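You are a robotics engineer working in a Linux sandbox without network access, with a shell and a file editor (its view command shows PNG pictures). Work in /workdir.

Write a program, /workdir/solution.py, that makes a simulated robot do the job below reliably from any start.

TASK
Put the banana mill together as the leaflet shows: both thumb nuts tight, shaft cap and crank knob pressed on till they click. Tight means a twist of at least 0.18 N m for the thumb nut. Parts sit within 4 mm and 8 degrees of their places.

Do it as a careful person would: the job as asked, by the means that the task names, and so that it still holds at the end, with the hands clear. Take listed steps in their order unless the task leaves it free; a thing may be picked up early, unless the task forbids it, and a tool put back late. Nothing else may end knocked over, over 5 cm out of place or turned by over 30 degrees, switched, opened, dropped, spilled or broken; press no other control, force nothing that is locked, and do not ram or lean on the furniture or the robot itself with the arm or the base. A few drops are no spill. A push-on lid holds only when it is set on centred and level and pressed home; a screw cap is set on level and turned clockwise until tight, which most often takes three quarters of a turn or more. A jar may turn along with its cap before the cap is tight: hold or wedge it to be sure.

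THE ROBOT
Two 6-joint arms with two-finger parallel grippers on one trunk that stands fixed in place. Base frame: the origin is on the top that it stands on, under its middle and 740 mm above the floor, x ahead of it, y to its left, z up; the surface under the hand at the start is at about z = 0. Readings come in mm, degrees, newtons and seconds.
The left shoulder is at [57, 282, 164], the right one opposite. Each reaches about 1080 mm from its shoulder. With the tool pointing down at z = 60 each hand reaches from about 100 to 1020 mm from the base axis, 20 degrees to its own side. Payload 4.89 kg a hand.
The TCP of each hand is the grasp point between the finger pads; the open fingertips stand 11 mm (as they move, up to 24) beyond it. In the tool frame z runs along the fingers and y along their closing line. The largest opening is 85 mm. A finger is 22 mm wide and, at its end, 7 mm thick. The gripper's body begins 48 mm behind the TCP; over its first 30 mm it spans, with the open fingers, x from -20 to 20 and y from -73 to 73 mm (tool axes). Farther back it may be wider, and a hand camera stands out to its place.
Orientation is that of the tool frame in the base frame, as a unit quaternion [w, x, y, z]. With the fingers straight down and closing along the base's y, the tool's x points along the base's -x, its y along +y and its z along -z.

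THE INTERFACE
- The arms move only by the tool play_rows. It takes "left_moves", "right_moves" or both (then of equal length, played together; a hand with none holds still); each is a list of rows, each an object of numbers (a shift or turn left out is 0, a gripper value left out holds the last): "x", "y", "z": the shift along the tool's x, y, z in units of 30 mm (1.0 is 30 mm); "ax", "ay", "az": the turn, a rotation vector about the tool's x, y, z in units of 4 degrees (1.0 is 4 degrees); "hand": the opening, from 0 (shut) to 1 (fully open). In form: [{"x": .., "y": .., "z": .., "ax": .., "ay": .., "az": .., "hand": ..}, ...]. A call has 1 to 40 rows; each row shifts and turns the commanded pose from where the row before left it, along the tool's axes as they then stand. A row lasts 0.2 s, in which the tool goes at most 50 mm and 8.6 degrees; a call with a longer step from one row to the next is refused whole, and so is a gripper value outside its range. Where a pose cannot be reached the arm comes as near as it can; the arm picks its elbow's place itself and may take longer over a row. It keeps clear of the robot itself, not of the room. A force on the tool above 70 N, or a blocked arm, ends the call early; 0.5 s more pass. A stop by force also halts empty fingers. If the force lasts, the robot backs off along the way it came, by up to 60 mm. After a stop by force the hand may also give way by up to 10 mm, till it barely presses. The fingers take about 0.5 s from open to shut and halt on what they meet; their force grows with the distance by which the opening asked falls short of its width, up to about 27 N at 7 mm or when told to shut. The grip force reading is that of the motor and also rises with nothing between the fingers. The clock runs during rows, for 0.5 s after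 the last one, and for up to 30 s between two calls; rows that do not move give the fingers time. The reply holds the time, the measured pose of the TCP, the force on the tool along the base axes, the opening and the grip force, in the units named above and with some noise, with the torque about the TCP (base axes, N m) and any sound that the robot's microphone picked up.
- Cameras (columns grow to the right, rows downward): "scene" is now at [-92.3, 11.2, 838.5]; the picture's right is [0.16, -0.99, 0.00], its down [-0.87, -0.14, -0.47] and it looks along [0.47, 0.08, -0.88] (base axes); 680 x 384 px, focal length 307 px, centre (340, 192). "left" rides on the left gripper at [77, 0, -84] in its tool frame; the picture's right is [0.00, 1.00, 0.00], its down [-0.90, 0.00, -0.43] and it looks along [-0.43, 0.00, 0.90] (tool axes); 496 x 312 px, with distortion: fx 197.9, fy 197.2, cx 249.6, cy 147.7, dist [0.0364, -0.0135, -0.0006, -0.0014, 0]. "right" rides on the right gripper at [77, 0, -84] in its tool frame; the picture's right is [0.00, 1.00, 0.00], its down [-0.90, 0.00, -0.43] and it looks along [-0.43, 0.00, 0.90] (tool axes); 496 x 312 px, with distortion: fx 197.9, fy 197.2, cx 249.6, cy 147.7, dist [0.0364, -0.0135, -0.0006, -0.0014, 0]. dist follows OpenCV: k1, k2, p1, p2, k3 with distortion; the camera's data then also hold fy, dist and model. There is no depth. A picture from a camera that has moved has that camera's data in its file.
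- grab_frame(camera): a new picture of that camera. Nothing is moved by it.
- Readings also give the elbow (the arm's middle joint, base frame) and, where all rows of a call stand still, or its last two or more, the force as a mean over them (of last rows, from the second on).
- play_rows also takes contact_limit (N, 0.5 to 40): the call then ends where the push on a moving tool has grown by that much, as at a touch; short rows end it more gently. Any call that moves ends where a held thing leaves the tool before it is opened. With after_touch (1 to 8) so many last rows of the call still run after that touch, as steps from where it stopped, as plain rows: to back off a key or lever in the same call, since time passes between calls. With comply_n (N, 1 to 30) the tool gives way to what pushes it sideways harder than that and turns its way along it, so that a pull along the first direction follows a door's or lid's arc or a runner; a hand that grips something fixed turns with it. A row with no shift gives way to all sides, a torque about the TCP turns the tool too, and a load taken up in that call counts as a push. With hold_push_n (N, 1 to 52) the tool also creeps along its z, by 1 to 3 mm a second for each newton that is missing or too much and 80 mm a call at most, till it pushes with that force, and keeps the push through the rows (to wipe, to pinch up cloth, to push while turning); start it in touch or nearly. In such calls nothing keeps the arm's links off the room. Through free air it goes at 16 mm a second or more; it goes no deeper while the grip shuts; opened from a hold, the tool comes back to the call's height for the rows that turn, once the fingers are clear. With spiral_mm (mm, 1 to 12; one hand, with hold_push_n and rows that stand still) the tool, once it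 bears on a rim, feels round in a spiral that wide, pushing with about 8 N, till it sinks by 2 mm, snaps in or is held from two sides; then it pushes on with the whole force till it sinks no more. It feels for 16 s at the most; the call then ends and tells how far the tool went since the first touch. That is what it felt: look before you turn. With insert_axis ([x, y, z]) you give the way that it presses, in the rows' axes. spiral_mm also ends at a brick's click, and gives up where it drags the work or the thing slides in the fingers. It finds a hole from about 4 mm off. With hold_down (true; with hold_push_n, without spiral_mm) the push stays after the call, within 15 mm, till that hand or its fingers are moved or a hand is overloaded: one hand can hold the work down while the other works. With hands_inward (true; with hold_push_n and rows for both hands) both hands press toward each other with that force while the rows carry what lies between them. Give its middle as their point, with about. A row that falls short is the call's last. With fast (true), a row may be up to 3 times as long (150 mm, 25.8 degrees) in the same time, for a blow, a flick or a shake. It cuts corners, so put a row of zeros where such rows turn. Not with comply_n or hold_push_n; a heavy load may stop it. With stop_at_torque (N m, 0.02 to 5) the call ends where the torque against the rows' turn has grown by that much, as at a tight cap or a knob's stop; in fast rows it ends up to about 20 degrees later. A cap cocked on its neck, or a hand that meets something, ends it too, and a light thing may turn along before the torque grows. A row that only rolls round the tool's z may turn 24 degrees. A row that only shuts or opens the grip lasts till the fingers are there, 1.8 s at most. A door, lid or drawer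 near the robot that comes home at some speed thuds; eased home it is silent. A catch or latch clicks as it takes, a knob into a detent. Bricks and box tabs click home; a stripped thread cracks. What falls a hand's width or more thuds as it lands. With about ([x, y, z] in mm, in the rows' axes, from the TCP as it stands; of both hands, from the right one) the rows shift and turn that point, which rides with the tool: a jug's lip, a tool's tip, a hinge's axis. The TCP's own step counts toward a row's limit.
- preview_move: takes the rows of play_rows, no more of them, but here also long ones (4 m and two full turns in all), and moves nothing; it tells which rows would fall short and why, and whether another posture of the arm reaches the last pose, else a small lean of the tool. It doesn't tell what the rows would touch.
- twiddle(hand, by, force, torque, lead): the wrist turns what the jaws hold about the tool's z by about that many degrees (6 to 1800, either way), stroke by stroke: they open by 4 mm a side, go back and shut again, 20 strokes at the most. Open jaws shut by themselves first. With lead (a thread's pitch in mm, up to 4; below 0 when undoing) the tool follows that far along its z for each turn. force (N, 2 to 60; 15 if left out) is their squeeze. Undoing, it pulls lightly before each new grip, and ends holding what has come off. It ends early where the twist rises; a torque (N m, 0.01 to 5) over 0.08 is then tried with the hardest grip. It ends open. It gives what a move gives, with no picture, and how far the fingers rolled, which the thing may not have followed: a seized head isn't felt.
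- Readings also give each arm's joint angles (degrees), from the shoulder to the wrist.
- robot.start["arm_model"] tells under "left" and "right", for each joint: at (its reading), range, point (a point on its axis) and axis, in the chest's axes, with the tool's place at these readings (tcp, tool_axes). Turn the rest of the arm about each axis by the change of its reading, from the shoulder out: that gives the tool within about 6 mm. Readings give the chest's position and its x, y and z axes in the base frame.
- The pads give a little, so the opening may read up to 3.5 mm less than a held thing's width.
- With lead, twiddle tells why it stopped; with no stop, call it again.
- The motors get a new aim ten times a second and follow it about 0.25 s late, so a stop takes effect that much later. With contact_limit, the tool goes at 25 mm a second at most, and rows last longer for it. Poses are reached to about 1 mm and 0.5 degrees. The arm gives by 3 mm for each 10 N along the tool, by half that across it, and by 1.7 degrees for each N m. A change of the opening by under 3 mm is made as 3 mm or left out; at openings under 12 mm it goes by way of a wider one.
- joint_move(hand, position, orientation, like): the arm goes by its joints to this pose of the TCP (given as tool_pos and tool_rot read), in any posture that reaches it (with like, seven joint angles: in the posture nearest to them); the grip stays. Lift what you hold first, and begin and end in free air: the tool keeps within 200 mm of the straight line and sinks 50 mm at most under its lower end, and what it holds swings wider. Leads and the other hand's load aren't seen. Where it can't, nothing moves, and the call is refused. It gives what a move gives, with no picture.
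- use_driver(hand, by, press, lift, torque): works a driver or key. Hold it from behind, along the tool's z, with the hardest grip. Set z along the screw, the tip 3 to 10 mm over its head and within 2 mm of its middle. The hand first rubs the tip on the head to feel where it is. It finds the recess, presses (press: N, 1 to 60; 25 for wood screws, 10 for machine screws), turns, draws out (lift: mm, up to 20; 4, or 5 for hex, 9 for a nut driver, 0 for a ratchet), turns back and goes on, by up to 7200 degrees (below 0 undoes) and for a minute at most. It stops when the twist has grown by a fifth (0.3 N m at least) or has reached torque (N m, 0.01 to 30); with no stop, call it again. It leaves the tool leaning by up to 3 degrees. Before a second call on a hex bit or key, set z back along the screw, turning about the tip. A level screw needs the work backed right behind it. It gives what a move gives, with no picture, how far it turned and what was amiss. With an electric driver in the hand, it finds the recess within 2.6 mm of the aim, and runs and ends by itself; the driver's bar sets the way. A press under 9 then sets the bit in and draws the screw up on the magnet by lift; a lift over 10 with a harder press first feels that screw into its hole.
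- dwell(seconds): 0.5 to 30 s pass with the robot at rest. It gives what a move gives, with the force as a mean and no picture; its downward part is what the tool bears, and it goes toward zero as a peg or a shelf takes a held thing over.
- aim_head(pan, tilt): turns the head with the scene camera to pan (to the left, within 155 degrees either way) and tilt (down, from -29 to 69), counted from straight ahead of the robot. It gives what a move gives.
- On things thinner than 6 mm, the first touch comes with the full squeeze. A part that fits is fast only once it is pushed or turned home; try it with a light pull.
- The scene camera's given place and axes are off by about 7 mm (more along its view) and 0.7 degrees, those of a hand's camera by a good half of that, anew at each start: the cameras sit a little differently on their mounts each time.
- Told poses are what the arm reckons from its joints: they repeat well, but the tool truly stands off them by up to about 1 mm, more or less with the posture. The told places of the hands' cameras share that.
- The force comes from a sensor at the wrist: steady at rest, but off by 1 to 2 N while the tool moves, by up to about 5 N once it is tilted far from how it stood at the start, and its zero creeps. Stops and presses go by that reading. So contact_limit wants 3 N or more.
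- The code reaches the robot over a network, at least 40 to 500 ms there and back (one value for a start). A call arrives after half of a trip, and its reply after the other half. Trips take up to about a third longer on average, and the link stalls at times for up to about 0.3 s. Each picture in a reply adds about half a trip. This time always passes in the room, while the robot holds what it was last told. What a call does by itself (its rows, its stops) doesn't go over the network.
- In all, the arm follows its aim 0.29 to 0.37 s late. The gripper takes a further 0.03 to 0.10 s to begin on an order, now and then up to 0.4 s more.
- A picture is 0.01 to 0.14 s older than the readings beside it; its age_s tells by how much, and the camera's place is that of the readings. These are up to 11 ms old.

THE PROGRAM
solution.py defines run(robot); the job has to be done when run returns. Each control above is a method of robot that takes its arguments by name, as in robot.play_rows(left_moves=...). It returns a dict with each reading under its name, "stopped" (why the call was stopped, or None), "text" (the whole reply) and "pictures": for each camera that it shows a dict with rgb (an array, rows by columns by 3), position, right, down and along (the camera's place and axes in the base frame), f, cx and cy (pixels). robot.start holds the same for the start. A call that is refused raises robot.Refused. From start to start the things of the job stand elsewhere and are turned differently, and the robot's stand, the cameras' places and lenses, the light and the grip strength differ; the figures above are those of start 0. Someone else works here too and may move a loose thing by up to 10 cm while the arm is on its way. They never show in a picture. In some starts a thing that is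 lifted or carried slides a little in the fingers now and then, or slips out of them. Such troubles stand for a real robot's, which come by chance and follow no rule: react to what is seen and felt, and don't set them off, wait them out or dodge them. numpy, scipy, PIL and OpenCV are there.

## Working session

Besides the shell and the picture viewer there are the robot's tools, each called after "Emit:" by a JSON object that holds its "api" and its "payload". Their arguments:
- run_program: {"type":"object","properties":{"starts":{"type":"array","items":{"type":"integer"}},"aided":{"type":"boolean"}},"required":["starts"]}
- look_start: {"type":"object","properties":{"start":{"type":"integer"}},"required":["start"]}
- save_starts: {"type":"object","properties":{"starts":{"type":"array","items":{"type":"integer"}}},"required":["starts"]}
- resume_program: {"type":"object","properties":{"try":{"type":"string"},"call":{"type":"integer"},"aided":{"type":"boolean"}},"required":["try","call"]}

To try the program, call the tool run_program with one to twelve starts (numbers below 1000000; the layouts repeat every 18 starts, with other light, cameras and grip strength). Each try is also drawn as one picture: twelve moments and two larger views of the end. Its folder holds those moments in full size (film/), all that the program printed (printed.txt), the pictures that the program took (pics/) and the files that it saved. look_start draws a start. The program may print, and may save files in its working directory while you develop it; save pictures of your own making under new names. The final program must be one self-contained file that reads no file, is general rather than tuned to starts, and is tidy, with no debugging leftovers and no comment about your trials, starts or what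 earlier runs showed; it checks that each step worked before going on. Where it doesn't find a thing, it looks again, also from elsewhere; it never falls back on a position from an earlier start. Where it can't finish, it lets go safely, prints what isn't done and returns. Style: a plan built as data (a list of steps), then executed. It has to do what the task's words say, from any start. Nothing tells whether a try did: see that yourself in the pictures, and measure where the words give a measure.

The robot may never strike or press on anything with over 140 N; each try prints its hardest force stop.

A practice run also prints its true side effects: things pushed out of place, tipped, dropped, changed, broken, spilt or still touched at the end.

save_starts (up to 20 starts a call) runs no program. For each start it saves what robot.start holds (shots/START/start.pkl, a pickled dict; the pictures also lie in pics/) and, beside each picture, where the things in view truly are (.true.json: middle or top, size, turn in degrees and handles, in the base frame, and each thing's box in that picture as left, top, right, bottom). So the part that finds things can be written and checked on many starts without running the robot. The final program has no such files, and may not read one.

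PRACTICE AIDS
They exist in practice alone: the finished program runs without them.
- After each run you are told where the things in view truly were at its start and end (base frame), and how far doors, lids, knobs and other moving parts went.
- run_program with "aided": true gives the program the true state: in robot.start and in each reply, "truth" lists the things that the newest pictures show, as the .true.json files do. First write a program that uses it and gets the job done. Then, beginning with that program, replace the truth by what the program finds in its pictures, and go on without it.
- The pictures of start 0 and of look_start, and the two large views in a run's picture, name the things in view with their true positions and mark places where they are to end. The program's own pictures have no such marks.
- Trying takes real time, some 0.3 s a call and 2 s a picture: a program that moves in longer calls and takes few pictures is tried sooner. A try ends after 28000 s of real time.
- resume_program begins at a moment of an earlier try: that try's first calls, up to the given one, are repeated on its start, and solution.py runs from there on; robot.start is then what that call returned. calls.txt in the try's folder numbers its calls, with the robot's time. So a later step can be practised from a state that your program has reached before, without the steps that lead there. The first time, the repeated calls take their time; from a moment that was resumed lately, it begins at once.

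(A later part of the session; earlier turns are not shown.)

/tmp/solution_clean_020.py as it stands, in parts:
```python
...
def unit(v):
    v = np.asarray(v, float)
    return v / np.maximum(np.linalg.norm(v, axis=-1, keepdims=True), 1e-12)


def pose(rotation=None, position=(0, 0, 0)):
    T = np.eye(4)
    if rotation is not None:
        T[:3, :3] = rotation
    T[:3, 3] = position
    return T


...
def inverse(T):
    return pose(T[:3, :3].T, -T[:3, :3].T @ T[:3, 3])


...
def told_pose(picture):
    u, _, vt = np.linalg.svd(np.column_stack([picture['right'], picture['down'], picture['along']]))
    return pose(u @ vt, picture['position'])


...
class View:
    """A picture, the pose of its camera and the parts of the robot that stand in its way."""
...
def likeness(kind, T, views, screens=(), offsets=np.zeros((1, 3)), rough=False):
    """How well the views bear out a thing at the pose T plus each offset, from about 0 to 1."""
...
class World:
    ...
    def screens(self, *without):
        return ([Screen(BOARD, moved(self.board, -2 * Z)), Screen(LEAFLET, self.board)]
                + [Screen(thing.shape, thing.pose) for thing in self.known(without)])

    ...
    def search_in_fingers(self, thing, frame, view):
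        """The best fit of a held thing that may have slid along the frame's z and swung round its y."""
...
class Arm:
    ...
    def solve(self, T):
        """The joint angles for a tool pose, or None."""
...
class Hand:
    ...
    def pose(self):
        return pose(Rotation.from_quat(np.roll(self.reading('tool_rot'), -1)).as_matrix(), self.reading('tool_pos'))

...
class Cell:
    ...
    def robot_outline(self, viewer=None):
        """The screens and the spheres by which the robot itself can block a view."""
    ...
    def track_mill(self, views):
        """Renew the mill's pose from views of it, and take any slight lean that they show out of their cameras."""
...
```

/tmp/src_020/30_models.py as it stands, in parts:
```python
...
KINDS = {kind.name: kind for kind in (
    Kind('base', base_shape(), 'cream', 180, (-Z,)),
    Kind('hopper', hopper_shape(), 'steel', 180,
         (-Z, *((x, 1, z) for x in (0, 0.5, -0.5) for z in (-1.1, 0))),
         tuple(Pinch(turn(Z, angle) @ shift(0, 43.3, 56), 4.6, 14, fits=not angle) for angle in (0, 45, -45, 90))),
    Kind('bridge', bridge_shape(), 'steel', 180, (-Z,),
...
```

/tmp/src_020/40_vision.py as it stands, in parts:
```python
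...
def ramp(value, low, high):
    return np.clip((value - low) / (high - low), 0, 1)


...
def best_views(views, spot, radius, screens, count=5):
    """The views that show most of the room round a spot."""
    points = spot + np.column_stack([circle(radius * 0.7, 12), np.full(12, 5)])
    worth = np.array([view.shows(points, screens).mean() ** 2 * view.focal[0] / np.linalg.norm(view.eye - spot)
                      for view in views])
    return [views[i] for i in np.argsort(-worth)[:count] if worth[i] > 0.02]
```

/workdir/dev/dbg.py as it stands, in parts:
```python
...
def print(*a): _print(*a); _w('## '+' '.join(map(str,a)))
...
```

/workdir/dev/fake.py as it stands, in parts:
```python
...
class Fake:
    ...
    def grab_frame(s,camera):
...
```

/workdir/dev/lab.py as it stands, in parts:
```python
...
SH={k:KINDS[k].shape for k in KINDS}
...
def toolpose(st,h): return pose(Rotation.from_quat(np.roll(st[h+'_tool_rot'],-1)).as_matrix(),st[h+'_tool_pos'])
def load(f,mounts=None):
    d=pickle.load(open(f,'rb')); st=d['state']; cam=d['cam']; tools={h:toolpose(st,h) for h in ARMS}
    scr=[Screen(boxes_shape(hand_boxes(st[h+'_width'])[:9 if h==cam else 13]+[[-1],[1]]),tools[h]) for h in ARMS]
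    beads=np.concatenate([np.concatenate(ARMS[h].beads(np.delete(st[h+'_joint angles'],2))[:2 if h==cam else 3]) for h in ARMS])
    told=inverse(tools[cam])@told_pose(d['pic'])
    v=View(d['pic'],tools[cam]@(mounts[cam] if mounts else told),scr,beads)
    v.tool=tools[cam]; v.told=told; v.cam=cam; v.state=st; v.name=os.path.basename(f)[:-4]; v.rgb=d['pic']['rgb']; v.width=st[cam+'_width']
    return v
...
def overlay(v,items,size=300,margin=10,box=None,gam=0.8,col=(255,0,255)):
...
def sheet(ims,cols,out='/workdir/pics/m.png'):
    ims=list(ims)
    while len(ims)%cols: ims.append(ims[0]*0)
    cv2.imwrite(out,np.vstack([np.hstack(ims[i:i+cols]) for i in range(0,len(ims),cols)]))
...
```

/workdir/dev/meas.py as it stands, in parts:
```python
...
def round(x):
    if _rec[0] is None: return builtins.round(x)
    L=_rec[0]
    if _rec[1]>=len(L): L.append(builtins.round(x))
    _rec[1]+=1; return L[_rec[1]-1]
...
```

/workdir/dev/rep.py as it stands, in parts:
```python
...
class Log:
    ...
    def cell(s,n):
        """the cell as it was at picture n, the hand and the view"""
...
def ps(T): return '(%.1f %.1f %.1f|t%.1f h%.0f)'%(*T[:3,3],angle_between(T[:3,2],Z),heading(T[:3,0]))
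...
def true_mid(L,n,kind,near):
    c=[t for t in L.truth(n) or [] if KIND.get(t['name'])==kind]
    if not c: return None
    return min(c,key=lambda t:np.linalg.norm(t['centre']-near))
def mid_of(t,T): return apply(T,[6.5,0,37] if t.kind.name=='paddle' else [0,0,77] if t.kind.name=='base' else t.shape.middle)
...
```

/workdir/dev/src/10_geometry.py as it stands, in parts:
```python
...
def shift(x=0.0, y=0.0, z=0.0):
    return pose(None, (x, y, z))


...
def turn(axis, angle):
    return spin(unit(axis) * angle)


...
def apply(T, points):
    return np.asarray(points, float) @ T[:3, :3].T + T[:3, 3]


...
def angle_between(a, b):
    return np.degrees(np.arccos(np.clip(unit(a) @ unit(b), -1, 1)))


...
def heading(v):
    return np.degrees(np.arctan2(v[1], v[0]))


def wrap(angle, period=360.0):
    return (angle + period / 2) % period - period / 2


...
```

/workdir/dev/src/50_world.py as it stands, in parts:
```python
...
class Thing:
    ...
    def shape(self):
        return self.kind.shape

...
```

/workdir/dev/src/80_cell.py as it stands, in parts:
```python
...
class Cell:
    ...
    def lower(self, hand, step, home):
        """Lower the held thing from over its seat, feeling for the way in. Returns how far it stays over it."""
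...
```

```bash
cd /workdir/runs; grep -n "take_aim(.* hopper" -B6 -A14 022_start100/trace.txt | cut -c1-220; cat /workdir/dev/lab.py; cat /workdir/dev/why.py
```

```text
101-pick(hopper left/w4.6/c1.6/tilt0>0 #2) -> None 0.2s
102-      @73 t219 play left_mo=9 p[428.0 300.8 168.9] F[0.4 0.0 -1.5] w4.5
103-      @74 t225 play left_mo=26 p[419.2 121.1 258.5] F[0.0 -0.5 -1.2] w4.5
104-      @75 t227 play left_mo=3 p[419.1 121.0 228.0] F[0.3 -0.6 -1.4] w4.5
105-      @76 pic left
106- sight_mill(#1) -> [0.56 (0.1 0.9 -0.6|t0 h-0)] 0.0s
107:take_aim(left hopper (0.0 0.0 60.3|t0 h-0) False) -> (418.4 121.6 146.1|t179 h92) 0.1s
108-      @77 t229 play left_mo=2 p[418.8 122.0 220.0] F[0.2 -0.4 -1.6] w4.5
109-      @78 t230 play left_mo=2 p[418.2 122.2 218.9] F[0.7 -0.1 -1.4] w4.5
110-      @79 t231 play left_mo=2 p[418.2 120.8 218.9] F[0.8 -0.3 -1.0] w4.5
111-      @80 t233 play left_mo=2 p[419.2 122.6 219.6] F[0.6 -0.2 -1.8] w4.5
112-      @81 t239 play left_mo=27 contact=4 p[418.5 121.8 145.9] F[0.7 0.2 0.4] w4.5 s:row 27 (left hand): dF by as much as was asked; the commanded pose now lies on the row's l
113-lower(left hopper (418.4 121.6 146.1|t179 h92)) -> -0.18 0.0s
114-      @82 t241 play left_mo=3 p[417.8 121.7 145.8] F[0.5 -0.2 0.2] w22.7
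115-      @83 t243 play left_mo=5 p[418.1 122.1 205.7] F[0.1 0.0 -0.4] w22.7
116-      @84 pic left
117-      @85 t248 play left_mo=20 p[332.5 100.6 224.0] F[1.2 0.1 0.4] w85.1
118-      @86 pic left
119-      @87 t253 play left_mo=15 p[408.5 54.5 251.7] F[-0.1 -0.9 0.9] w85.1
120-      @88 pic left
121- sight_mill(#3) -> [0.53 (-0.5 0.4 -0.9|t0 h-0)] 0.1s
import pickle,glob,os,sys,json,time
for f in sorted(glob.glob('/workdir/dev/src/*.py')): exec(compile(open(f).read(),f,'exec'))
np.set_printoptions(precision=2,suppress=True,linewidth=170)
KIND={'yellow catch cup':'cup','mill hopper':'hopper','sieve plate':'sieve','masher paddle':'paddle','spacer sleeve':'sleeve','bridge bar':'bridge','mill crank':'crank','thumb nut':'nut','shaft cap':'cap','crank knob':'knob','mill base':'base'}
SH={k:KINDS[k].shape for k in KINDS}
START0=pickle.load(open('/workdir/shots/0/start.pkl','rb'))
ARMS={h:Arm(h,START0) for h in ('left','right')}
def toolpose(st,h): return pose(Rotation.from_quat(np.roll(st[h+'_tool_rot'],-1)).as_matrix(),st[h+'_tool_pos'])
def load(f,mounts=None):
    d=pickle.load(open(f,'rb')); st=d['state']; cam=d['cam']; tools={h:toolpose(st,h) for h in ARMS}
    scr=[Screen(boxes_shape(hand_boxes(st[h+'_width'])[:9 if h==cam else 13]+[[-1],[1]]),tools[h]) for h in ARMS]
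    beads=np.concatenate([np.concatenate(ARMS[h].beads(np.delete(st[h+'_joint angles'],2))[:2 if h==cam else 3]) for h in ARMS])
    told=inverse(tools[cam])@told_pose(d['pic'])
    v=View(d['pic'],tools[cam]@(mounts[cam] if mounts else told),scr,beads)
    v.tool=tools[cam]; v.told=told; v.cam=cam; v.state=st; v.name=os.path.basename(f)[:-4]; v.rgb=d['pic']['rgb']; v.width=st[cam+'_width']
    return v
def truths(n):
    tr={}
    for f in glob.glob(f'/workdir/data/{n}/*.pkl'):
        d=pickle.load(open(f,'rb')); d=d.get('state',d)
        for t in d.get('truth') or []: tr[(t['name'],tuple(np.round(np.array(t['centre'])/12)) if t['name'] in('thumb nut','spacer sleeve') else 0)]=t
    return list(tr.values())
def overlay(v,items,size=300,margin=10,box=None,gam=0.8,col=(255,0,255)):
    pts=[v.project(apply(T,visible_edges(s,T,v,sc[0] if sc else ())[0])) for s,T,*sc in items]
    pts=np.concatenate(pts) if pts else np.zeros((0,2))
    if box is None:
        q=np.concatenate([v.project(apply(T,s.corners)) for s,T,*_ in items]); q=np.clip(q,0,v.size)
        c=(q.min(0)+q.max(0))/2; h=(q.max(0)-q.min(0)).max()/2+margin
    else: c,h=np.array(box[:2]),box[2]
    k=size/(2*h); M=np.array([[k,0,size/2-k*c[0]],[0,k,size/2-k*c[1]]])
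    im=cv2.warpAffine((255*(v.rgb[:,:,::-1]/255.)**gam).astype(np.uint8),M,(size,size),flags=cv2.INTER_CUBIC)
    for p in pts@M[:,:2].T+M[:,2]:
        if np.abs(p).max()<5000: cv2.circle(im,(int(p[0]*16),int(p[1]*16)),13,col,-1,cv2.LINE_AA,4)
    cv2.putText(im,getattr(v,'name',''),(4,14),0,0.5,(0,255,255),1)
    return im
def sheet(ims,cols,out='/workdir/pics/m.png'):
    ims=list(ims)
    while len(ims)%cols: ims.append(ims[0]*0)
    cv2.imwrite(out,np.vstack([np.hstack(ims[i:i+cols]) for i in range(0,len(ims),cols)]))
def truth_things(n):
    out=[]
    for t in truths(n):
        if t['name'] not in KIND: continue
        k=KIND[t['name']]; sh=SH[k]; R=turn(Z,t['yaw']); mid=sh.middle.copy()
        if k=='knob': R=turn(Z,t['yaw']+90)@turn(Y,t['tilt'])
        if k=='base': mid[2]=77
        if k=='paddle': mid=np.array([6.5,0,37])
        out.append((k,shift(*t['centre'])@R@shift(*-mid),t))
    return out
def all_views(n,pat='*_??'):
    M=pickle.load(open('/workdir/dev/mounts.pkl','rb'))
    return [load(f,M[n]) for f in sorted(glob.glob(f'/workdir/data/{n}/{pat}.pkl'))]
exec(open('/workdir/dev/rep.py').read())
NAME={v:k for k,v in KIND.items()}
for run in sys.argv[1:]:
    run=os.path.basename(run); L=Log(run); last=0; seen=set()
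    for l in open(f'/workdir/runs/{run}/trace.txt'):
        m=re.search(r'@(\d+) ',l)
        if m: last=int(m.group(1))
        if l.startswith('## ') and ': done' not in l and 'Giving' not in l and 'parked' not in l:
            if l in seen: continue
            seen.add(l); k=next((s.kind for s in PLAN if l.startswith('## '+s.name)),None); hist=[]
            for n in range(0,min(last+12,len(L.calls))):
                if isinstance(L.calls[n][2],dict):
                    for t in L.calls[n][2].get('truth') or []:
                        if KIND.get(t['name'])==k:
                            e=(*map(int,t['centre']),int(t['tilt']))
                            if all(np.abs(np.subtract(e,h[1])).max()>2 for h in hist[-3:]): hist.append((n,e))
            print(run[4:],last,l[3:70].strip(),'|',' '.join(f'@{n}{e}'.replace(' ','') for n,e in hist[-4:]))
```

```bash
cd /workdir/runs; python - <<'E'
import glob,re,collections
S=collections.defaultdict(list)
for f in sorted(glob.glob('01[6-9]_*/trace.txt')+glob.glob('02*/trace.txt')):
    L=open(f).read().split('\n'); cur=None
    for l in L:
        if l.startswith('take_aim'): cur=[]
        elif l.startswith('lower(') and cur is not None:
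            k=l.split()[1]; h=l.split('-> ')[1].split()[0]
            S[k].append((sum('spiral' in c for c in cur),h,f.split('/')[0])); cur=None
        elif cur is not None: cur.append(l)
for k,v in S.items():
    hs=[float(h) for _,h,_ in v if h!='!']
    import numpy as np
    print(k,len(v),'spirals',[(r[:3]+'_'+r[9:],n,h) for n,h,r in v if n],'h pct',np.percentile(hs,[0,5,50,95,100]).round(1))
E
cat > /workdir/solution.py <<'E'
import pickle, numpy as np
def run(robot):
    s=robot.start
    print({k:v for k,v in s.items() if k.endswith(('tool_pos','tool_rot','force','width','moment')) or k in('stopped','time_s','heard')})
    out=[dict(s)]
    for cam in ('left','right'):
        r=robot.grab_frame(camera=cam); out.append(dict(r))
        for t in r.get('truth') or []:
            if any(n in t['name'] for n in('nut','hopper','base','bridge')): print(cam,t['name'],np.round(t['centre'],1),round(t['yaw'],1),round(t['tilt'],1))
    pickle.dump(out,open('probe.pkl','wb'))
E
```

```text
Traceback (most recent call last):
  File "<stdin>", line 12, in <module>
ValueError: could not convert string to float: 'True'
```

Emit:
{"api": "resume_program", "payload": {"try": "021_start102", "call": 300, "aided": true}}

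```text
start 102: the program ran to its end; ended at 897 s after 2 calls; force stops 0; side effects: bm nut0 is still touched; picture: runs/023_start102/film.png
truly, at the start (base frame, mm): yellow catch cup middle [275.0, 180.0, 36.0], turned -90.0 degrees; mill hopper middle [470.0, 337.0, 48.0], turned -115.0 degrees; sieve plate middle [268.0, 291.0, 28.0], turned -166.0 degrees; masher paddle middle [475.0, -195.0, 53.0], turned 157.0 degrees; spacer sleeve middle [346.0, -256.0, 38.0], turned 166.0 degrees; spacer sleeve middle [531.0, -323.0, 38.0], turned -139.0 degrees; bridge bar middle [260.0, 20.0, 30.0], turned -90.0 degrees; mill crank middle [312.0, -345.0, 28.0], turned -161.0 degrees; thumb nut middle [425.0, -367.0, 24.0], turned -158.0 degrees; thumb nut middle [519.0, -274.0, 24.0], turned 72.0 degrees; shaft cap middle [466.0, -33.0, 24.0], turned 176.0 degrees; crank knob middle [306.0, -184.0, 27.0], turned -116.0 degrees; mill leaflet middle [647.0, 20.0, 133.0], turned -90.0 degrees; mill base middle [375.0, 20.0, 93.0], turned -90.0 degrees; green prep board middle [375.0, 20.0, 15.0], turned -90.0 degrees
truly, at the end (base frame, mm): yellow catch cup middle [375.0, 19.0, 52.0], turned -100.0 degrees; mill hopper middle [375.0, 20.0, 109.0], turned 90.0 degrees; sieve plate middle [374.0, 19.0, 115.0], turned 133.0 degrees; masher paddle middle [368.0, 23.0, 143.0], turned 150.0 degrees; spacer sleeve middle [375.0, 88.0, 126.0], turned -144.0 degrees; spacer sleeve middle [375.0, -48.0, 127.0], turned -79.0 degrees; bridge bar middle [375.0, 20.0, 152.0], turned -90.0 degrees; mill crank middle [312.0, -345.0, 28.0], turned -161.0 degrees; thumb nut middle [373.0, -49.0, 178.0], turned -107.0 degrees; thumb nut middle [375.0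, 88.0, 163.0], turned 96.0 degrees; shaft cap middle [466.0, -33.0, 24.0], turned 176.0 degrees; crank knob middle [303.0, -183.0, 27.0], turned 168.0 degrees; mill base middle [375.0, 20.0, 93.0], turned -90.0 degrees; green prep board middle [375.0, 20.0, 15.0], turned -90.0 degrees; mill leaflet middle [647.0, 20.0, 133.0], turned -90.0 degrees
{'stopped': "stopped in row 5 (right hand): the force on the tool changed by as much as was asked; the commanded pose now lies on the row's line, as far along as the tool got", 'time_s': 896.3, 'left_tool_pos': [399.5, 471.5, 378.1], 'left_tool_rot': [0.001, -0.002, 1.0, -0.002], 'left_force': [-0.1, -0.6, -0.9], 'left_moment': [0.07, -0.02, -0.02], 'left_width': 85.3, 'left_gripper_force': 0.1, 'right_tool_pos': [375.3, -47.7, 199.7], 'right_tool_rot': [-0.037, -0.261, 0.964, -0.011], 'right_force': [0.4, 0.2, -0.7], 'right_moment': [-0.03, 0.05, 0.0], 'right_width': 26.4, 'right_gripper_force': 34.8}
left mill hopper [375.  20. 109.] 90.0 0
left bridge bar [375.  20. 152.] -90.0 0
left thumb nut [373. -49. 178.] -107.0 4
left thumb nut [375.  88. 163.] 96.0 0
left mill base [375.  20.  93.] -90.0 0
right mill hopper [375.  20. 109.] 90.0 0
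right bridge bar [375.  20. 152.] -90.0 0
right thumb nut [373. -49. 178.] -107.0 4
right thumb nut [375.  88. 163.] 96.0 0
right mill base [375.  20.  93.] -90.0 0
```

Emit:
{"api": "resume_program", "payload": {"try": "021_start100", "call": 82, "aided": true}}

```text
start 100: the program ran to its end; ended at 236 s after 2 calls; force stops 0; side effects: bm hopper is still touched; picture: runs/024_start100/film.png
truly, at the start (base frame, mm): yellow catch cup middle [259.0, 252.0, 36.0], turned -176.0 degrees; mill hopper middle [394.0, 404.0, 48.0], turned 113.0 degrees; masher paddle middle [480.0, -61.0, 53.0], turned 165.0 degrees; spacer sleeve middle [485.0, -166.0, 38.0], turned 93.0 degrees; spacer sleeve middle [351.0, -179.0, 38.0], turned 159.0 degrees; bridge bar middle [260.0, 120.0, 30.0], turned -90.0 degrees; mill crank middle [233.0, -205.0, 28.0], turned -79.0 degrees; thumb nut middle [325.0, -230.0, 24.0], turned -92.0 degrees; thumb nut middle [493.0, -250.0, 24.0], turned -54.0 degrees; crank knob middle [310.0, -67.0, 27.0], turned -167.0 degrees; mill leaflet middle [647.0, 120.0, 133.0], turned -90.0 degrees; mill base middle [375.0, 120.0, 93.0], turned -90.0 degrees; green prep board middle [375.0, 120.0, 15.0], turned -90.0 degrees
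truly, at the end (base frame, mm): yellow catch cup middle [375.0, 120.0, 52.0], turned 166.0 degrees; mill hopper middle [375.0, 120.0, 178.0], turned 81.0 degrees; sieve plate middle [243.0, 469.0, 28.0], turned 162.0 degrees; masher paddle middle [480.0, -61.0, 53.0], turned 165.0 degrees; spacer sleeve middle [485.0, -166.0, 38.0], turned 93.0 degrees; spacer sleeve middle [351.0, -179.0, 38.0], turned 159.0 degrees; bridge bar middle [260.0, 120.0, 30.0], turned -90.0 degrees; mill crank middle [233.0, -205.0, 28.0], turned -79.0 degrees; thumb nut middle [325.0, -230.0, 24.0], turned -92.0 degrees; thumb nut middle [493.0, -250.0, 24.0], turned -54.0 degrees; shaft cap middle [380.0, -91.0, 24.0], turned 31.0 degrees; crank knob middle [310.0, -67.0, 27.0], turned -167.0 degrees; mill base middle [375.0, 120.0, 93.0], turned -90.0 degrees; green prep board middle [375.0, 120.0, 15.0], turned -90.0 degrees; mill leaflet middle [647.0, 120.0, 133.0], turned -90.0 degrees
{'stopped': "stopped in row 4 (left hand): the force on the tool changed by as much as was asked; the commanded pose now lies on the row's line, as far along as the tool got", 'time_s': 234.8, 'left_tool_pos': [418.4, 120.2, 216.1], 'left_tool_rot': [-0.001, 0.707, 0.708, -0.005], 'left_force': [1.4, 0.1, 0.6], 'left_moment': [0.0, 0.1, 0.0], 'left_width': 3.5, 'left_gripper_force': 27.4, 'right_tool_pos': [400.7, -409.9, 379.9], 'right_tool_rot': [0.0, -0.001, 1.0, -0.001], 'right_force': [0.1, -0.2, -0.2], 'right_moment': [0.03, 0.03, -0.01], 'right_width': 85.1, 'right_gripper_force': 0.0}
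left mill hopper [375. 120. 178.] 81.0 1
left bridge bar [260. 120.  30.] -90.0 0
left thumb nut [ 325. -230.   24.] -92.0 0
left thumb nut [ 493. -250.   24.] -54.0 0
left mill base [375. 120.  93.] -90.0 0
right mill hopper [375. 120. 178.] 81.0 1
right bridge bar [260. 120.  30.] -90.0 0
right thumb nut [ 325. -230.   24.] -92.0 0
right thumb nut [ 493. -250.   24.] -54.0 0
right mill base [375. 120.  93.] -90.0 0
```

```bash
cd /workdir/dev; cp /tmp/solution_clean_020.py /workdir/solution.py; export OMP_NUM_THREADS=1 OPENBLAS_NUM_THREADS=1; cat > g1.py <<'E'
exec(open('/workdir/dev/rep.py').read())
def foreign(L,n,run,pic):
    """the cell of log L at picture n, with a picture of another run of the same start"""
    c,H,v=L.cell(n); j=json.load(open(f'/workdir/runs/{run}/pics/{pic}.json')); j['rgb']=cv2.imread(f'/workdir/runs/{run}/pics/{pic}.png')[:,:,::-1].copy()
    told=inverse(toolpose(L.start,H.name))@told_pose(L.start['pictures'][H.name]); T=told_pose(j)@inverse(told)
    c.readings[H.name+'_tool_pos']=T[:3,3]; c.readings[H.name+'_tool_rot']=np.roll(Rotation.from_matrix(T[:3,:3]).as_quat(),1)
    c.readings[H.name+'_joint angles']=np.insert(H.arm.solve(T),2,0)
    v=View(j,H.pose@H.mount,*c.robot_outline(H)); v.rgb=j['rgb']; v.name=pic
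    if H.load: H.load.pose=H.pose@H.grip
    return c,H,v
if __name__=='__main__':
  ims=[]
  for log,n,run,pic in (('022_start102',341,'021_start102','339_right'),('022_start100',76,'021_start100','101_left')):
    L=Log(log)
    for c,H,v in (L.cell(n),foreign(L,n,run,pic)):
        t=H.load; W=c.world; c.track_mill([v]); T0=t.pose.copy()
        closing=H.pose[:3,1]; down=unit(closing*closing[2]-Z); frame=pose(np.column_stack([np.cross(closing,down),closing,down]),(t.pose@H.pinch.frame)[:3,3])
        slid=W.search_in_fingers(t,frame,v)
        print(v.name,ps(T0),ps(slid),[round(likeness(t.kind,T,[v],W.screens(t))[0],2) for T in (T0,slid)])
        ims+=[overlay(v,[(t.shape,T,W.screens(t))],380,gam=1) for T in (T0,slid)]
  sheet(ims,4,'/tmp/m.png')
E
python g1.py
```

```text
341 (374.9 -48.2 186.1|t0.2 h30) (375.8 -48.4 184.8|t3.8 h30) [np.float64(0.75), np.float64(0.84)]
339_right (372.2 -48.0 185.9|t0.4 h30) (372.8 -48.0 180.1|t4.9 h30) [np.float64(0.38), np.float64(0.83)]
76 (375.6 120.3 161.8|t0.2 h-90) (376.5 120.6 157.9|t0.5 h-92) [np.float64(0.15), np.float64(0.69)]
101_left (372.7 119.7 161.9|t0.5 h-90) (373.2 120.1 156.0|t0.1 h-90) [np.float64(0.17), np.float64(0.52)]
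```

View /tmp/m.png

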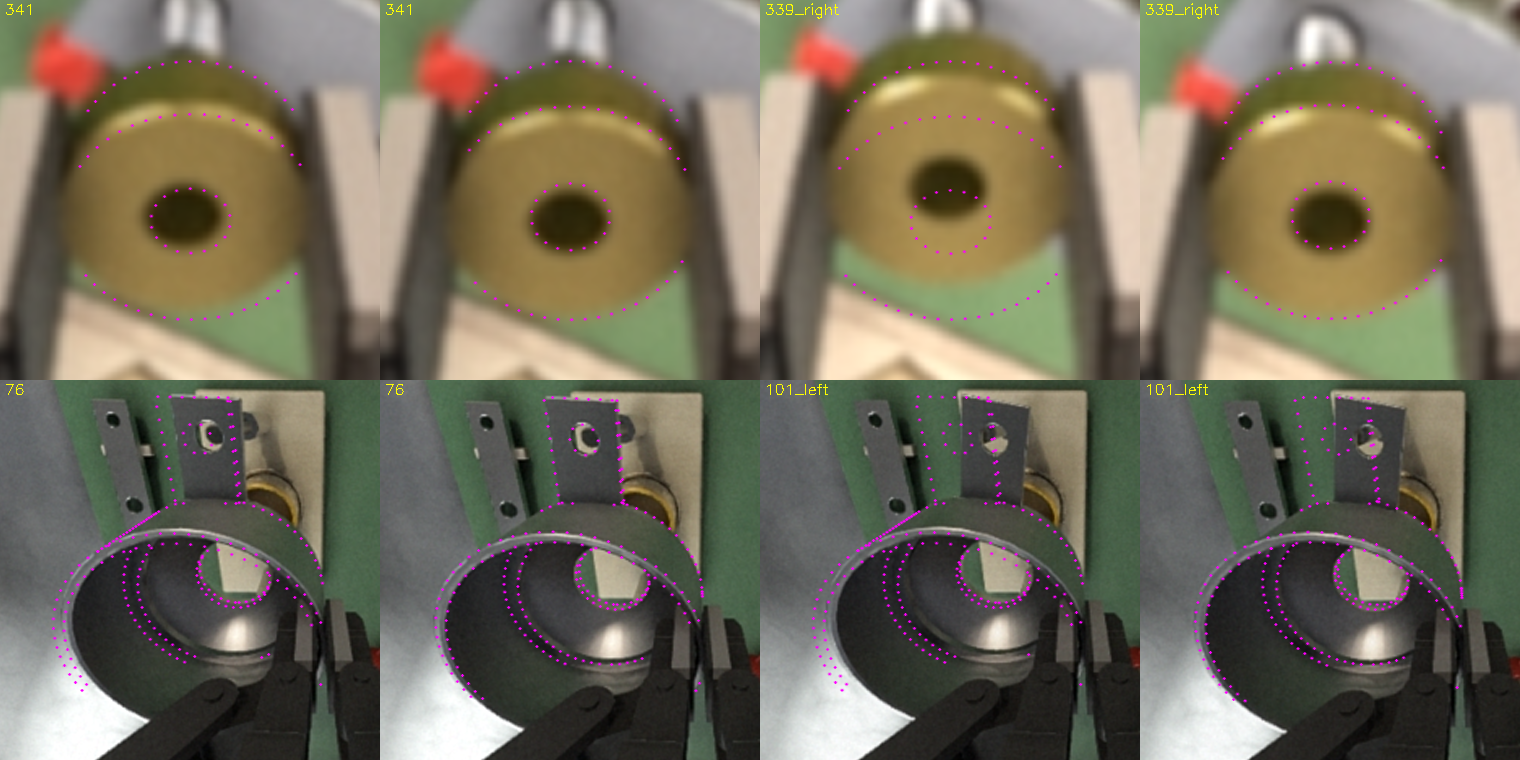

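```bash
cd /workdir/dev; export OMP_NUM_THREADS=1 OPENBLAS_NUM_THREADS=1; ls /workdir/runs | cut -c1-3 | sort | uniq -c | tr '\n' ' '; cat > g2.py <<'E'
exec(open('/workdir/dev/rep.py').read())
out=[]
for run in sorted(os.path.basename(r) for p in ('01[5-9]*','020*','022*') for r in glob.glob('/workdir/runs/'+p)):
    try: L=Log(run)
    except Exception as e: continue
    for n,sn in L.snaps.items():
        if sn['hand'] in sn['load']:
            try: c,H,v=L.cell(n)
            except Exception as e: print(run,n,e); continue
            t=H.load; t.pose=H.pose@H.grip; m=mid_of(t,t.pose); tr=true_mid(L,n,t.kind.name,m)
            if tr is None or np.linalg.norm(tr['centre']-m)>30: continue
            d=H.pose[:3,:3].T@(np.array(tr['centre'])-m)
            dy=wrap(tr['yaw']-heading(t.pose[:3,0]),t.kind.period) if t.kind.period else 0
            out.append((run,n,t.kind.name,d,tr['tilt'],dy,angle_between(H.pose[:3,2],-Z)))
pickle.dump(out,open('held.pkl','wb'))
for k in KINDS:
    o=[e for e in out if e[2]==k]
    if not o: continue
    D=np.array([[*e[3],e[4],e[5]] for e in o]); med=np.median(D,0)
    print(k,len(o),'median',med.round(1),'mad',(1.5*np.median(abs(D-med),0)).round(1))
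    for e,r in zip(o,D-med):
        if abs(r[:3]).max()>2.2 or abs(r[3])>3 or abs(r[4])>3: print('    ',e[0],e[1],r.round(1),'tool tilt %.0f'%e[6])
E
python g2.py
```

```text
      1 002       1 003       1 004       1 005       1 006       1 007       1 008       1 009       1 010       1 011       1 012       9 013      10 014       5 015       4 016       1 017      12 018      12 019      12 020      12 021       2 022       1 023       1 024 hopper 43 median [-0.1 -0.  -0.3  0.  -0.2] mad [0.4 0.4 0.7 0.  0.5]
     018_start24 82 [-0.2  0.3  2.1  0.   3.8] tool tilt 0
     018_start31 79 [ 0.2 -0.4  2.7  0.   4. ] tool tilt 0
     022_start100 76 [ 0.7  0.3  3.1  0.  -2. ] tool tilt 0
bridge 39 median [ 0.1  0.1  0.4  0.  -0.1] mad [0.5 0.3 0.6 0.  0.2]
     016_start12 213 [ 0.6 -0.8  2.2  0.   0.1] tool tilt 0
     020_start43 219 [ 0.5  0.   4.   0.  -0.1] tool tilt 0
cup 45 median [-0.1  0.1  0.6  0.   0. ] mad [0.6 0.4 0.6 0.  0. ]
     019_start36 59 [ 3.5 -1.1 -3.6  0.   0. ] tool tilt 45
sieve 43 median [ 0.  -0.   0.4  0.   0. ] mad [0.5 0.4 0.6 0.  0. ]
     018_start31 105 [-0.2  0.2  5.3  0.   0. ] tool tilt 0
     019_start39 130 [-2.   0.2  3.8  0.   0. ] tool tilt 15
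paddle 42 median [ 0.6 -0.1  0.2  0.  -0. ] mad [7.5 0.6 0.7 0.  0.2]
     016_start0 178 [-6.7 -9.5  0.5  0.  -0.1] tool tilt 0
     016_start10 136 [ 9.9  0.1  4.8  0.  -0.3] tool tilt 0
     016_start10 144 [10.  -0.3  2.9  0.   0.1] tool tilt 1
     016_start5 128 [ 5.   9.8 -0.1  0.   0.1] tool tilt 0
     018_start24 136 [10.5  0.4 -0.4  1.   0. ] tool tilt 0
     018_start27 131 [ 4.9 10.   0.1  0.  -0.2] tool tilt 0
     018_start29 138 [ 5.1  9.7  0.2  0.  -0.3] tool tilt 0
     018_start31 130 [10.6  0.  -0.8  0.  -0.1] tool tilt 0
     018_start33 157 [ 4.9  9.5 -1.   0.   0.1] tool tilt 0
     018_start34 133 [-6.2 -9.4 -0.6  0.   0. ] tool tilt 0
     019_start36 136 [-6.2 -9.7  0.7  0.   0.2] tool tilt 0
     019_start40 140 [-5.8 -9.2  0.   0.  -0.3] tool tilt 0
     019_start41 143 [ 5.3  9.7 -0.3  0.   0.1] tool tilt 0
     019_start45 132 [ 3.4  9.1 -0.9  1.  -0.1] tool tilt 0
     019_start49 125 [10.9 -0.3 -0.7  0.  -0.2] tool tilt 0
     019_start50 148 [11.1  0.3  5.2  0.  -0.1] tool tilt 0
     020_start42 135 [10.2 -0.6  0.3  1.   0. ] tool tilt 0
     020_start43 141 [-1.  -0.2  4.2  0.  -0.3] tool tilt 0
     020_start46 129 [10.6 -0.  -0.5  0.  -0.1] tool tilt 0
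     020_start47 142 [4.7 9.9 0.4 1.  0.1] tool tilt 0
     020_start51 127 [ 4.5  9.8  0.1  0.  -0.2] tool tilt 0
     020_start52 132 [-6.1 -9.2 -1.1  0.   0. ] tool tilt 0
     020_start58 139 [-5.1 -9.2 -0.7  1.   0.1] tool tilt 1
     020_start67 128 [10.   0.   5.4  0.   0. ] tool tilt 0
     020_start68 129 [10.2 -0.1  0.   0.   0.1] tool tilt 0
     020_start86 137 [11.   0.6 -0.   0.   0.1] tool tilt 0
     022_start100 128 [10.5 -0.6  0.5  0.  -0.2] tool tilt 0
sleeve 79 median [ 0.2  0.  -0.1  0.   0. ] mad [0.5 0.3 0.5 0.  0. ]
     019_start37 177 [-2.3 -0.3  0.5  0.   0. ] tool tilt 0
     020_start68 182 [  0.3  -0.1   1.3 180.    0. ] tool tilt 60
     020_start86 244 [ -0.2  -0.3   0.5 180.    0. ] tool tilt 30
crank 36 median [0.9 0.  0.5 0.  0.2] mad [1.5 0.6 0.7 0.  0.8]
     016_start0 400 [-2.5 -0.5  0.6  0.  -0.6] tool tilt 0
     018_start19 321 [-2.4 -1.3  1.2  3.  -3.8] tool tilt 0
     018_start24 373 [-2.5  0.5  0.   0.   0.7] tool tilt 15
     018_start29 335 [ 0.4 -2.2  0.7  2.   5.4] tool tilt 0
     019_start36 359 [-2.3 -1.3  0.6  0.  -1.3] tool tilt 0
     019_start37 340 [-2.8  0.6  0.1  1.  -0.3] tool tilt 0
     019_start38 333 [-2.7 -0.1 -1.7  0.  -0.1] tool tilt 30
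     020_start43 360 [ 0.3  2.  -0.1  2.  -4.1] tool tilt 0
     020_start56 357 [-2.6  0.6 -0.9  0.   0.8] tool tilt 30
knob 40 median [-0.1 -0.   0.5  1.   0. ] mad [0.7 0.5 0.8 0.  0. ]
     018_start21 457 [-0.6 -1.  -9.1 90.   0. ] tool tilt 60
nut 77 median [-0.1 -0.1 -0.1  0.   0. ] mad [0.5 0.4 0.5 0.  0. ]
cap 36 median [ 0.2 -0.   0.6  0.   0. ] mad [0.4 0.2 0.6 0.  0. ]
```

```bash
cd /workdir/runs; python - <<'E'
import glob,re,collections
import numpy as np
S=collections.defaultdict(list); T=collections.Counter()
for f in sorted(glob.glob('01[89]_*/trace.txt')+glob.glob('02*/trace.txt')):
    L=open(f).read().split('\n'); cur=None
    for l in L:
        if l.startswith('take_aim'): cur=[]
        elif l.startswith('lower(') and cur is not None:
            k=l.split()[1]; h=l.split('-> ')[1].split()[0]
            S[k].append((sum('spiral' in c for c in cur),h,f.split('/')[0])); cur=None
        elif cur is not None: cur.append(l)
for k,v in S.items():
    hs=[float(h) for _,h,_ in v if h not in('!','True','False')]
    print(k,len(v),'spirals',[(r[:3]+'_'+r[9:],n,h) for n,h,r in v if n],'h pct',np.percentile(hs,[0,5,50,95,100]).round(1))
E
cd /workdir/dev; export OMP_NUM_THREADS=1; cat > g3.py <<'E'
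exec(open('/workdir/dev/rep.py').read())
L=Log('022_start102'); ns=sorted(L.snaps); ims=[]
c,H,v=L.cell(ns[17]); W=c.world
views=[]
for n in ns[:16]:
    c2,H2,v=L.cell(n); v.camera=H2.pose@c.hands[H2.name].mount; views.append(v)
T=shift(329.2,-339.4,16)@turn(Z,-161)
for v in best_views(views,apply(T,SH['crank'].middle),30,W.screens()):
    print(v.name,likeness(KINDS['crank'],T,[v],W.screens()))
    ims.append(overlay(v,[(SH['crank'],T)],300,20,gam=1))
    rgb=v.rgb; v.rgb=(np.dstack([v.paints['black'],v.paints['green'],v.paints['black']])*255).astype(np.uint8); ims.append(overlay(v,[(SH['crank'],T)],300,20,gam=1,col=(0,0,255))); v.rgb=rgb
T=shift(425.3,-24.7,28.2)
sheet(ims,4,'/tmp/m.png')
E
python g3.py
```

```text
cup 39 spirals [] h pct [-4.2 -0.6  1.1  1.9  2.6]
hopper 37 spirals [('018_24', 1, '-5.66')] h pct [-5.7 -2.  -0.3  0.3  0.8]
sieve 37 spirals [] h pct [-3.2 -1.2 -0.   0.9  1.5]
paddle 37 spirals [('020_62', 1, '2.94'), ('020_86', 2, '5.07')] h pct [-2.8 -2.  -0.4  1.3  5.1]
sleeve 71 spirals [('018_29', 1, '-1.56'), ('018_33', 1, '-0.79'), ('019_39', 1, '-2.59'), ('019_39', 1, '-1.23'), ('020_42', 1, '-0.97'), ('020_51', 1, '-2.45')] h pct [-2.8 -2.3 -0.4  0.4  1.3]
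bridge 35 spirals [('018_19', 1, '-0.70'), ('018_29', 1, '-0.08'), ('019_36', 1, '0.01'), ('019_48', 1, '-0.23'), ('020_52', 1, '-0.68'), ('020_58', 1, '0.33'), ('020_62', 1, '0.65'), ('020_86', 1, '0.27')] h pct [-0.8 -0.7  0.3  0.8  1.2]
nut 69 spirals [] h pct [-2.7 -1.9 -0.6  0.3  2.9]
crank 32 spirals [('020_58', 1, '0.16')] h pct [-3.6 -1.   0.2  0.8  0.8]
cap 32 spirals [('020_43', 1, '0.65'), ('022_100', 1, '-0.21')] h pct [-3.  -2.  -0.1  0.7  2.6]
knob 36 spirals [('018_21', 1, '-7.38'), ('018_27', 2, '-5.66'), ('018_27', 2, '2.08'), ('019_44', 1, '-0.08'), ('019_45', 1, '-1.39'), ('020_62', 1, '-2.36')] h pct [-7.4 -4.5 -0.3  0.7  2.1]
25 [0.3]
27 [0.37]
23 [0.3]
35 [0.42]
20 [0.37]
```

View /tmp/m.png

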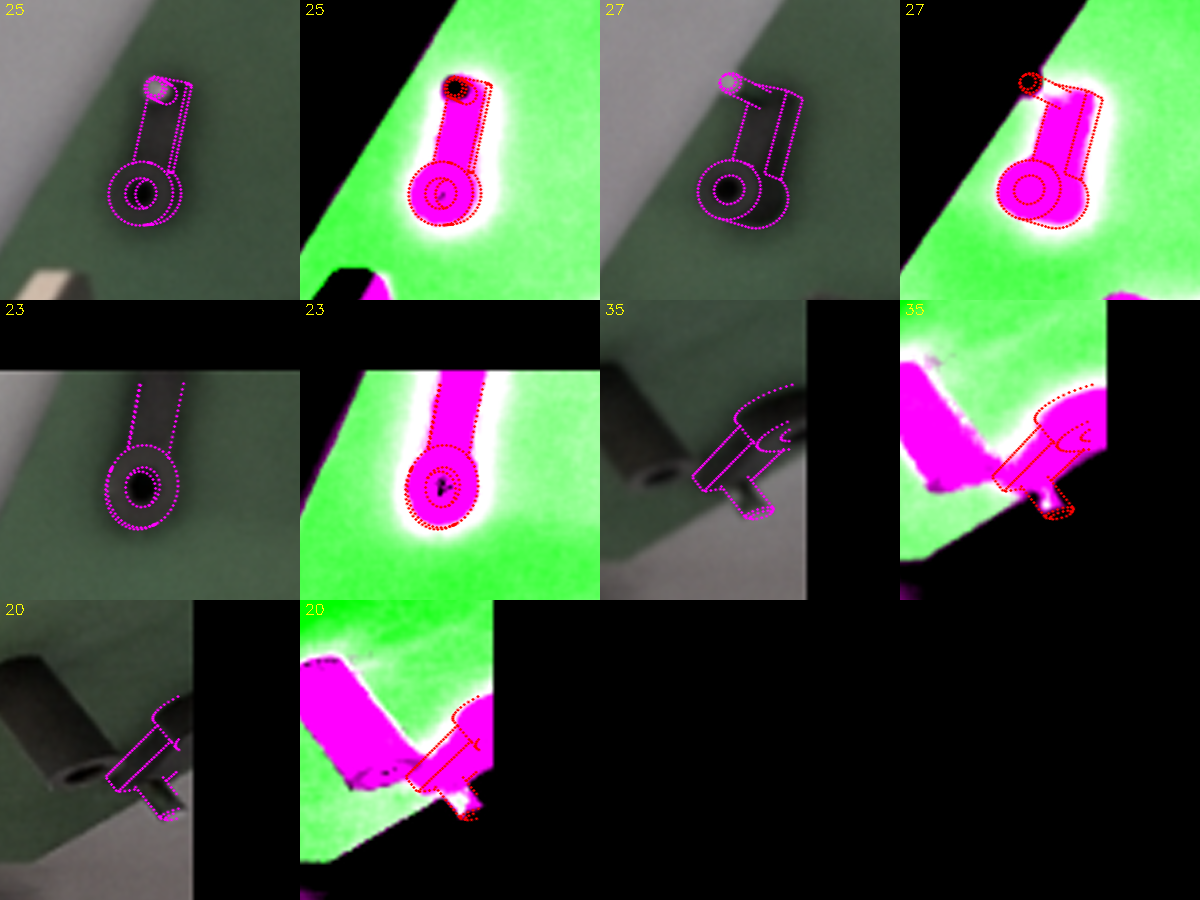

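```bash
cd /workdir/dev; export OMP_NUM_THREADS=1 OPENBLAS_NUM_THREADS=1; cat > g4.py <<'E'
exec(open('/workdir/dev/rep.py').read())
def explored(run):
    """world after exploring, and the exploration's views"""
    L=Log(run); ns=sorted(L.snaps); k=next(i for i,n in enumerate(ns) if L.snaps[n]['things'][1][1] is not None or L.snaps[n]['things'][2][1] is not None)
    c,_,_=L.cell(ns[k]); views=[]
    for n in ns[:k]:
        _,H,v=L.cell(n); v.camera=H.pose@c.hands[H.name].mount; views.append(v)
    return L,c,views,ns[k]
def hsv(v):
    h,s,val=cv2.split(cv2.cvtColor(v.image/255,cv2.COLOR_RGB2HSV)); return wrap(h-120)+120,s,val/np.percentile(val,60)
def variant(v,k):
    if not hasattr(v,'b0'): v.b0=v.paints['black']
    g=v.paints['green']; h,s,l=hsv(v)
    g2=ramp(h,70,88)*ramp(h,160,145)*ramp(l,0.15,0.3)
    v.paints['black']=[lambda:v.b0,lambda:v.b0*(1-g),lambda:v.b0*(1-0.7*g),lambda:v.b0*(1-g2*ramp(s,0.12,0.24)),lambda:v.b0*(1-g*ramp(l,0.2,0.4)),lambda:ramp(l,0.85,0.55)*ramp(s,.6,.4)*(1-g),lambda:ramp(l,0.78,0.5)*ramp(s,.6,.4)*(1-g2*ramp(s,0.12,0.24))][k]()
RUNS=sorted(os.path.basename(r) for p in ('01[689]*','020*','022*') for r in glob.glob('/workdir/runs/'+p))
if __name__=='__main__':
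  R=[]
  for run in RUNS:
    L,c,views,n=explored(run); W=c.world
    for t in W.things:
        if t.kind.paint=='black':
            if t.pose is None: t.pose=shift(329.2,-339.4,16)@turn(Z,-161) if run=='022_start102' else None
            if t.pose is None: print(run,'none',t.kind.name); continue
            scr=W.screens(t); vs=best_views(views,t.middle,t.shape.radius,scr); row=[]
            for k in range(7):
                for v in vs: variant(v,k)
                row.append(likeness(t.kind,t.pose,vs,scr)[0])
            R.append((run,t.kind.name,row))
  for kind in ('sleeve','crank'):
    A=np.array([r[2] for r in R if r[1]==kind]); print(kind,len(A)); print(np.percentile(A,[0,5,20,50,90],axis=0))
    for r in R:
        if r[1]==kind and min(r[2])<0.56: print(r[0],np.array(r[2]))
E
time python g4.py
```

```text
sleeve 84
[[0.47 0.47 0.47 0.47 0.47 0.44 0.45]
 [0.59 0.58 0.59 0.59 0.6  0.57 0.59]
 [0.68 0.67 0.68 0.71 0.71 0.68 0.7 ]
 [0.78 0.72 0.73 0.75 0.76 0.72 0.75]
 [0.83 0.8  0.8  0.8  0.81 0.8  0.83]]
016_start0 [0.64 0.58 0.6  0.62 0.62 0.56 0.6 ]
018_start20 [0.55 0.58 0.57 0.58 0.6  0.51 0.53]
019_start38 [0.56 0.59 0.58 0.6  0.61 0.54 0.56]
019_start50 [0.47 0.47 0.47 0.47 0.47 0.44 0.45]
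020_start68 [0.55 0.53 0.54 0.54 0.54 0.61 0.58]
crank 42
[[0.37 0.38 0.39 0.39 0.39 0.42 0.42]
 [0.51 0.51 0.51 0.52 0.52 0.57 0.54]
 [0.56 0.56 0.55 0.56 0.57 0.6  0.6 ]
 [0.63 0.63 0.63 0.64 0.64 0.66 0.66]
 [0.73 0.73 0.73 0.73 0.74 0.76 0.75]]
016_start10 [0.52 0.52 0.52 0.52 0.52 0.59 0.57]
016_start5 [0.51 0.47 0.48 0.48 0.48 0.56 0.54]
018_start19 [0.59 0.55 0.56 0.56 0.56 0.6  0.59]
018_start25 [0.51 0.56 0.55 0.56 0.57 0.6  0.6 ]
018_start26 [0.53 0.51 0.52 0.52 0.53 0.6  0.58]
018_start29 [0.58 0.56 0.56 0.56 0.57 0.63 0.61]
018_start34 [0.52 0.54 0.53 0.54 0.55 0.59 0.57]
019_start44 [0.5  0.54 0.53 0.54 0.55 0.61 0.58]
020_start52 [0.56 0.54 0.55 0.55 0.56 0.59 0.59]
020_start62 [0.42 0.38 0.39 0.39 0.39 0.42 0.42]
022_start102 [0.37 0.58 0.51 0.54 0.57 0.57 0.54]
real	0m58.239s
user	0m56.634s
sys	0m2.545s
```

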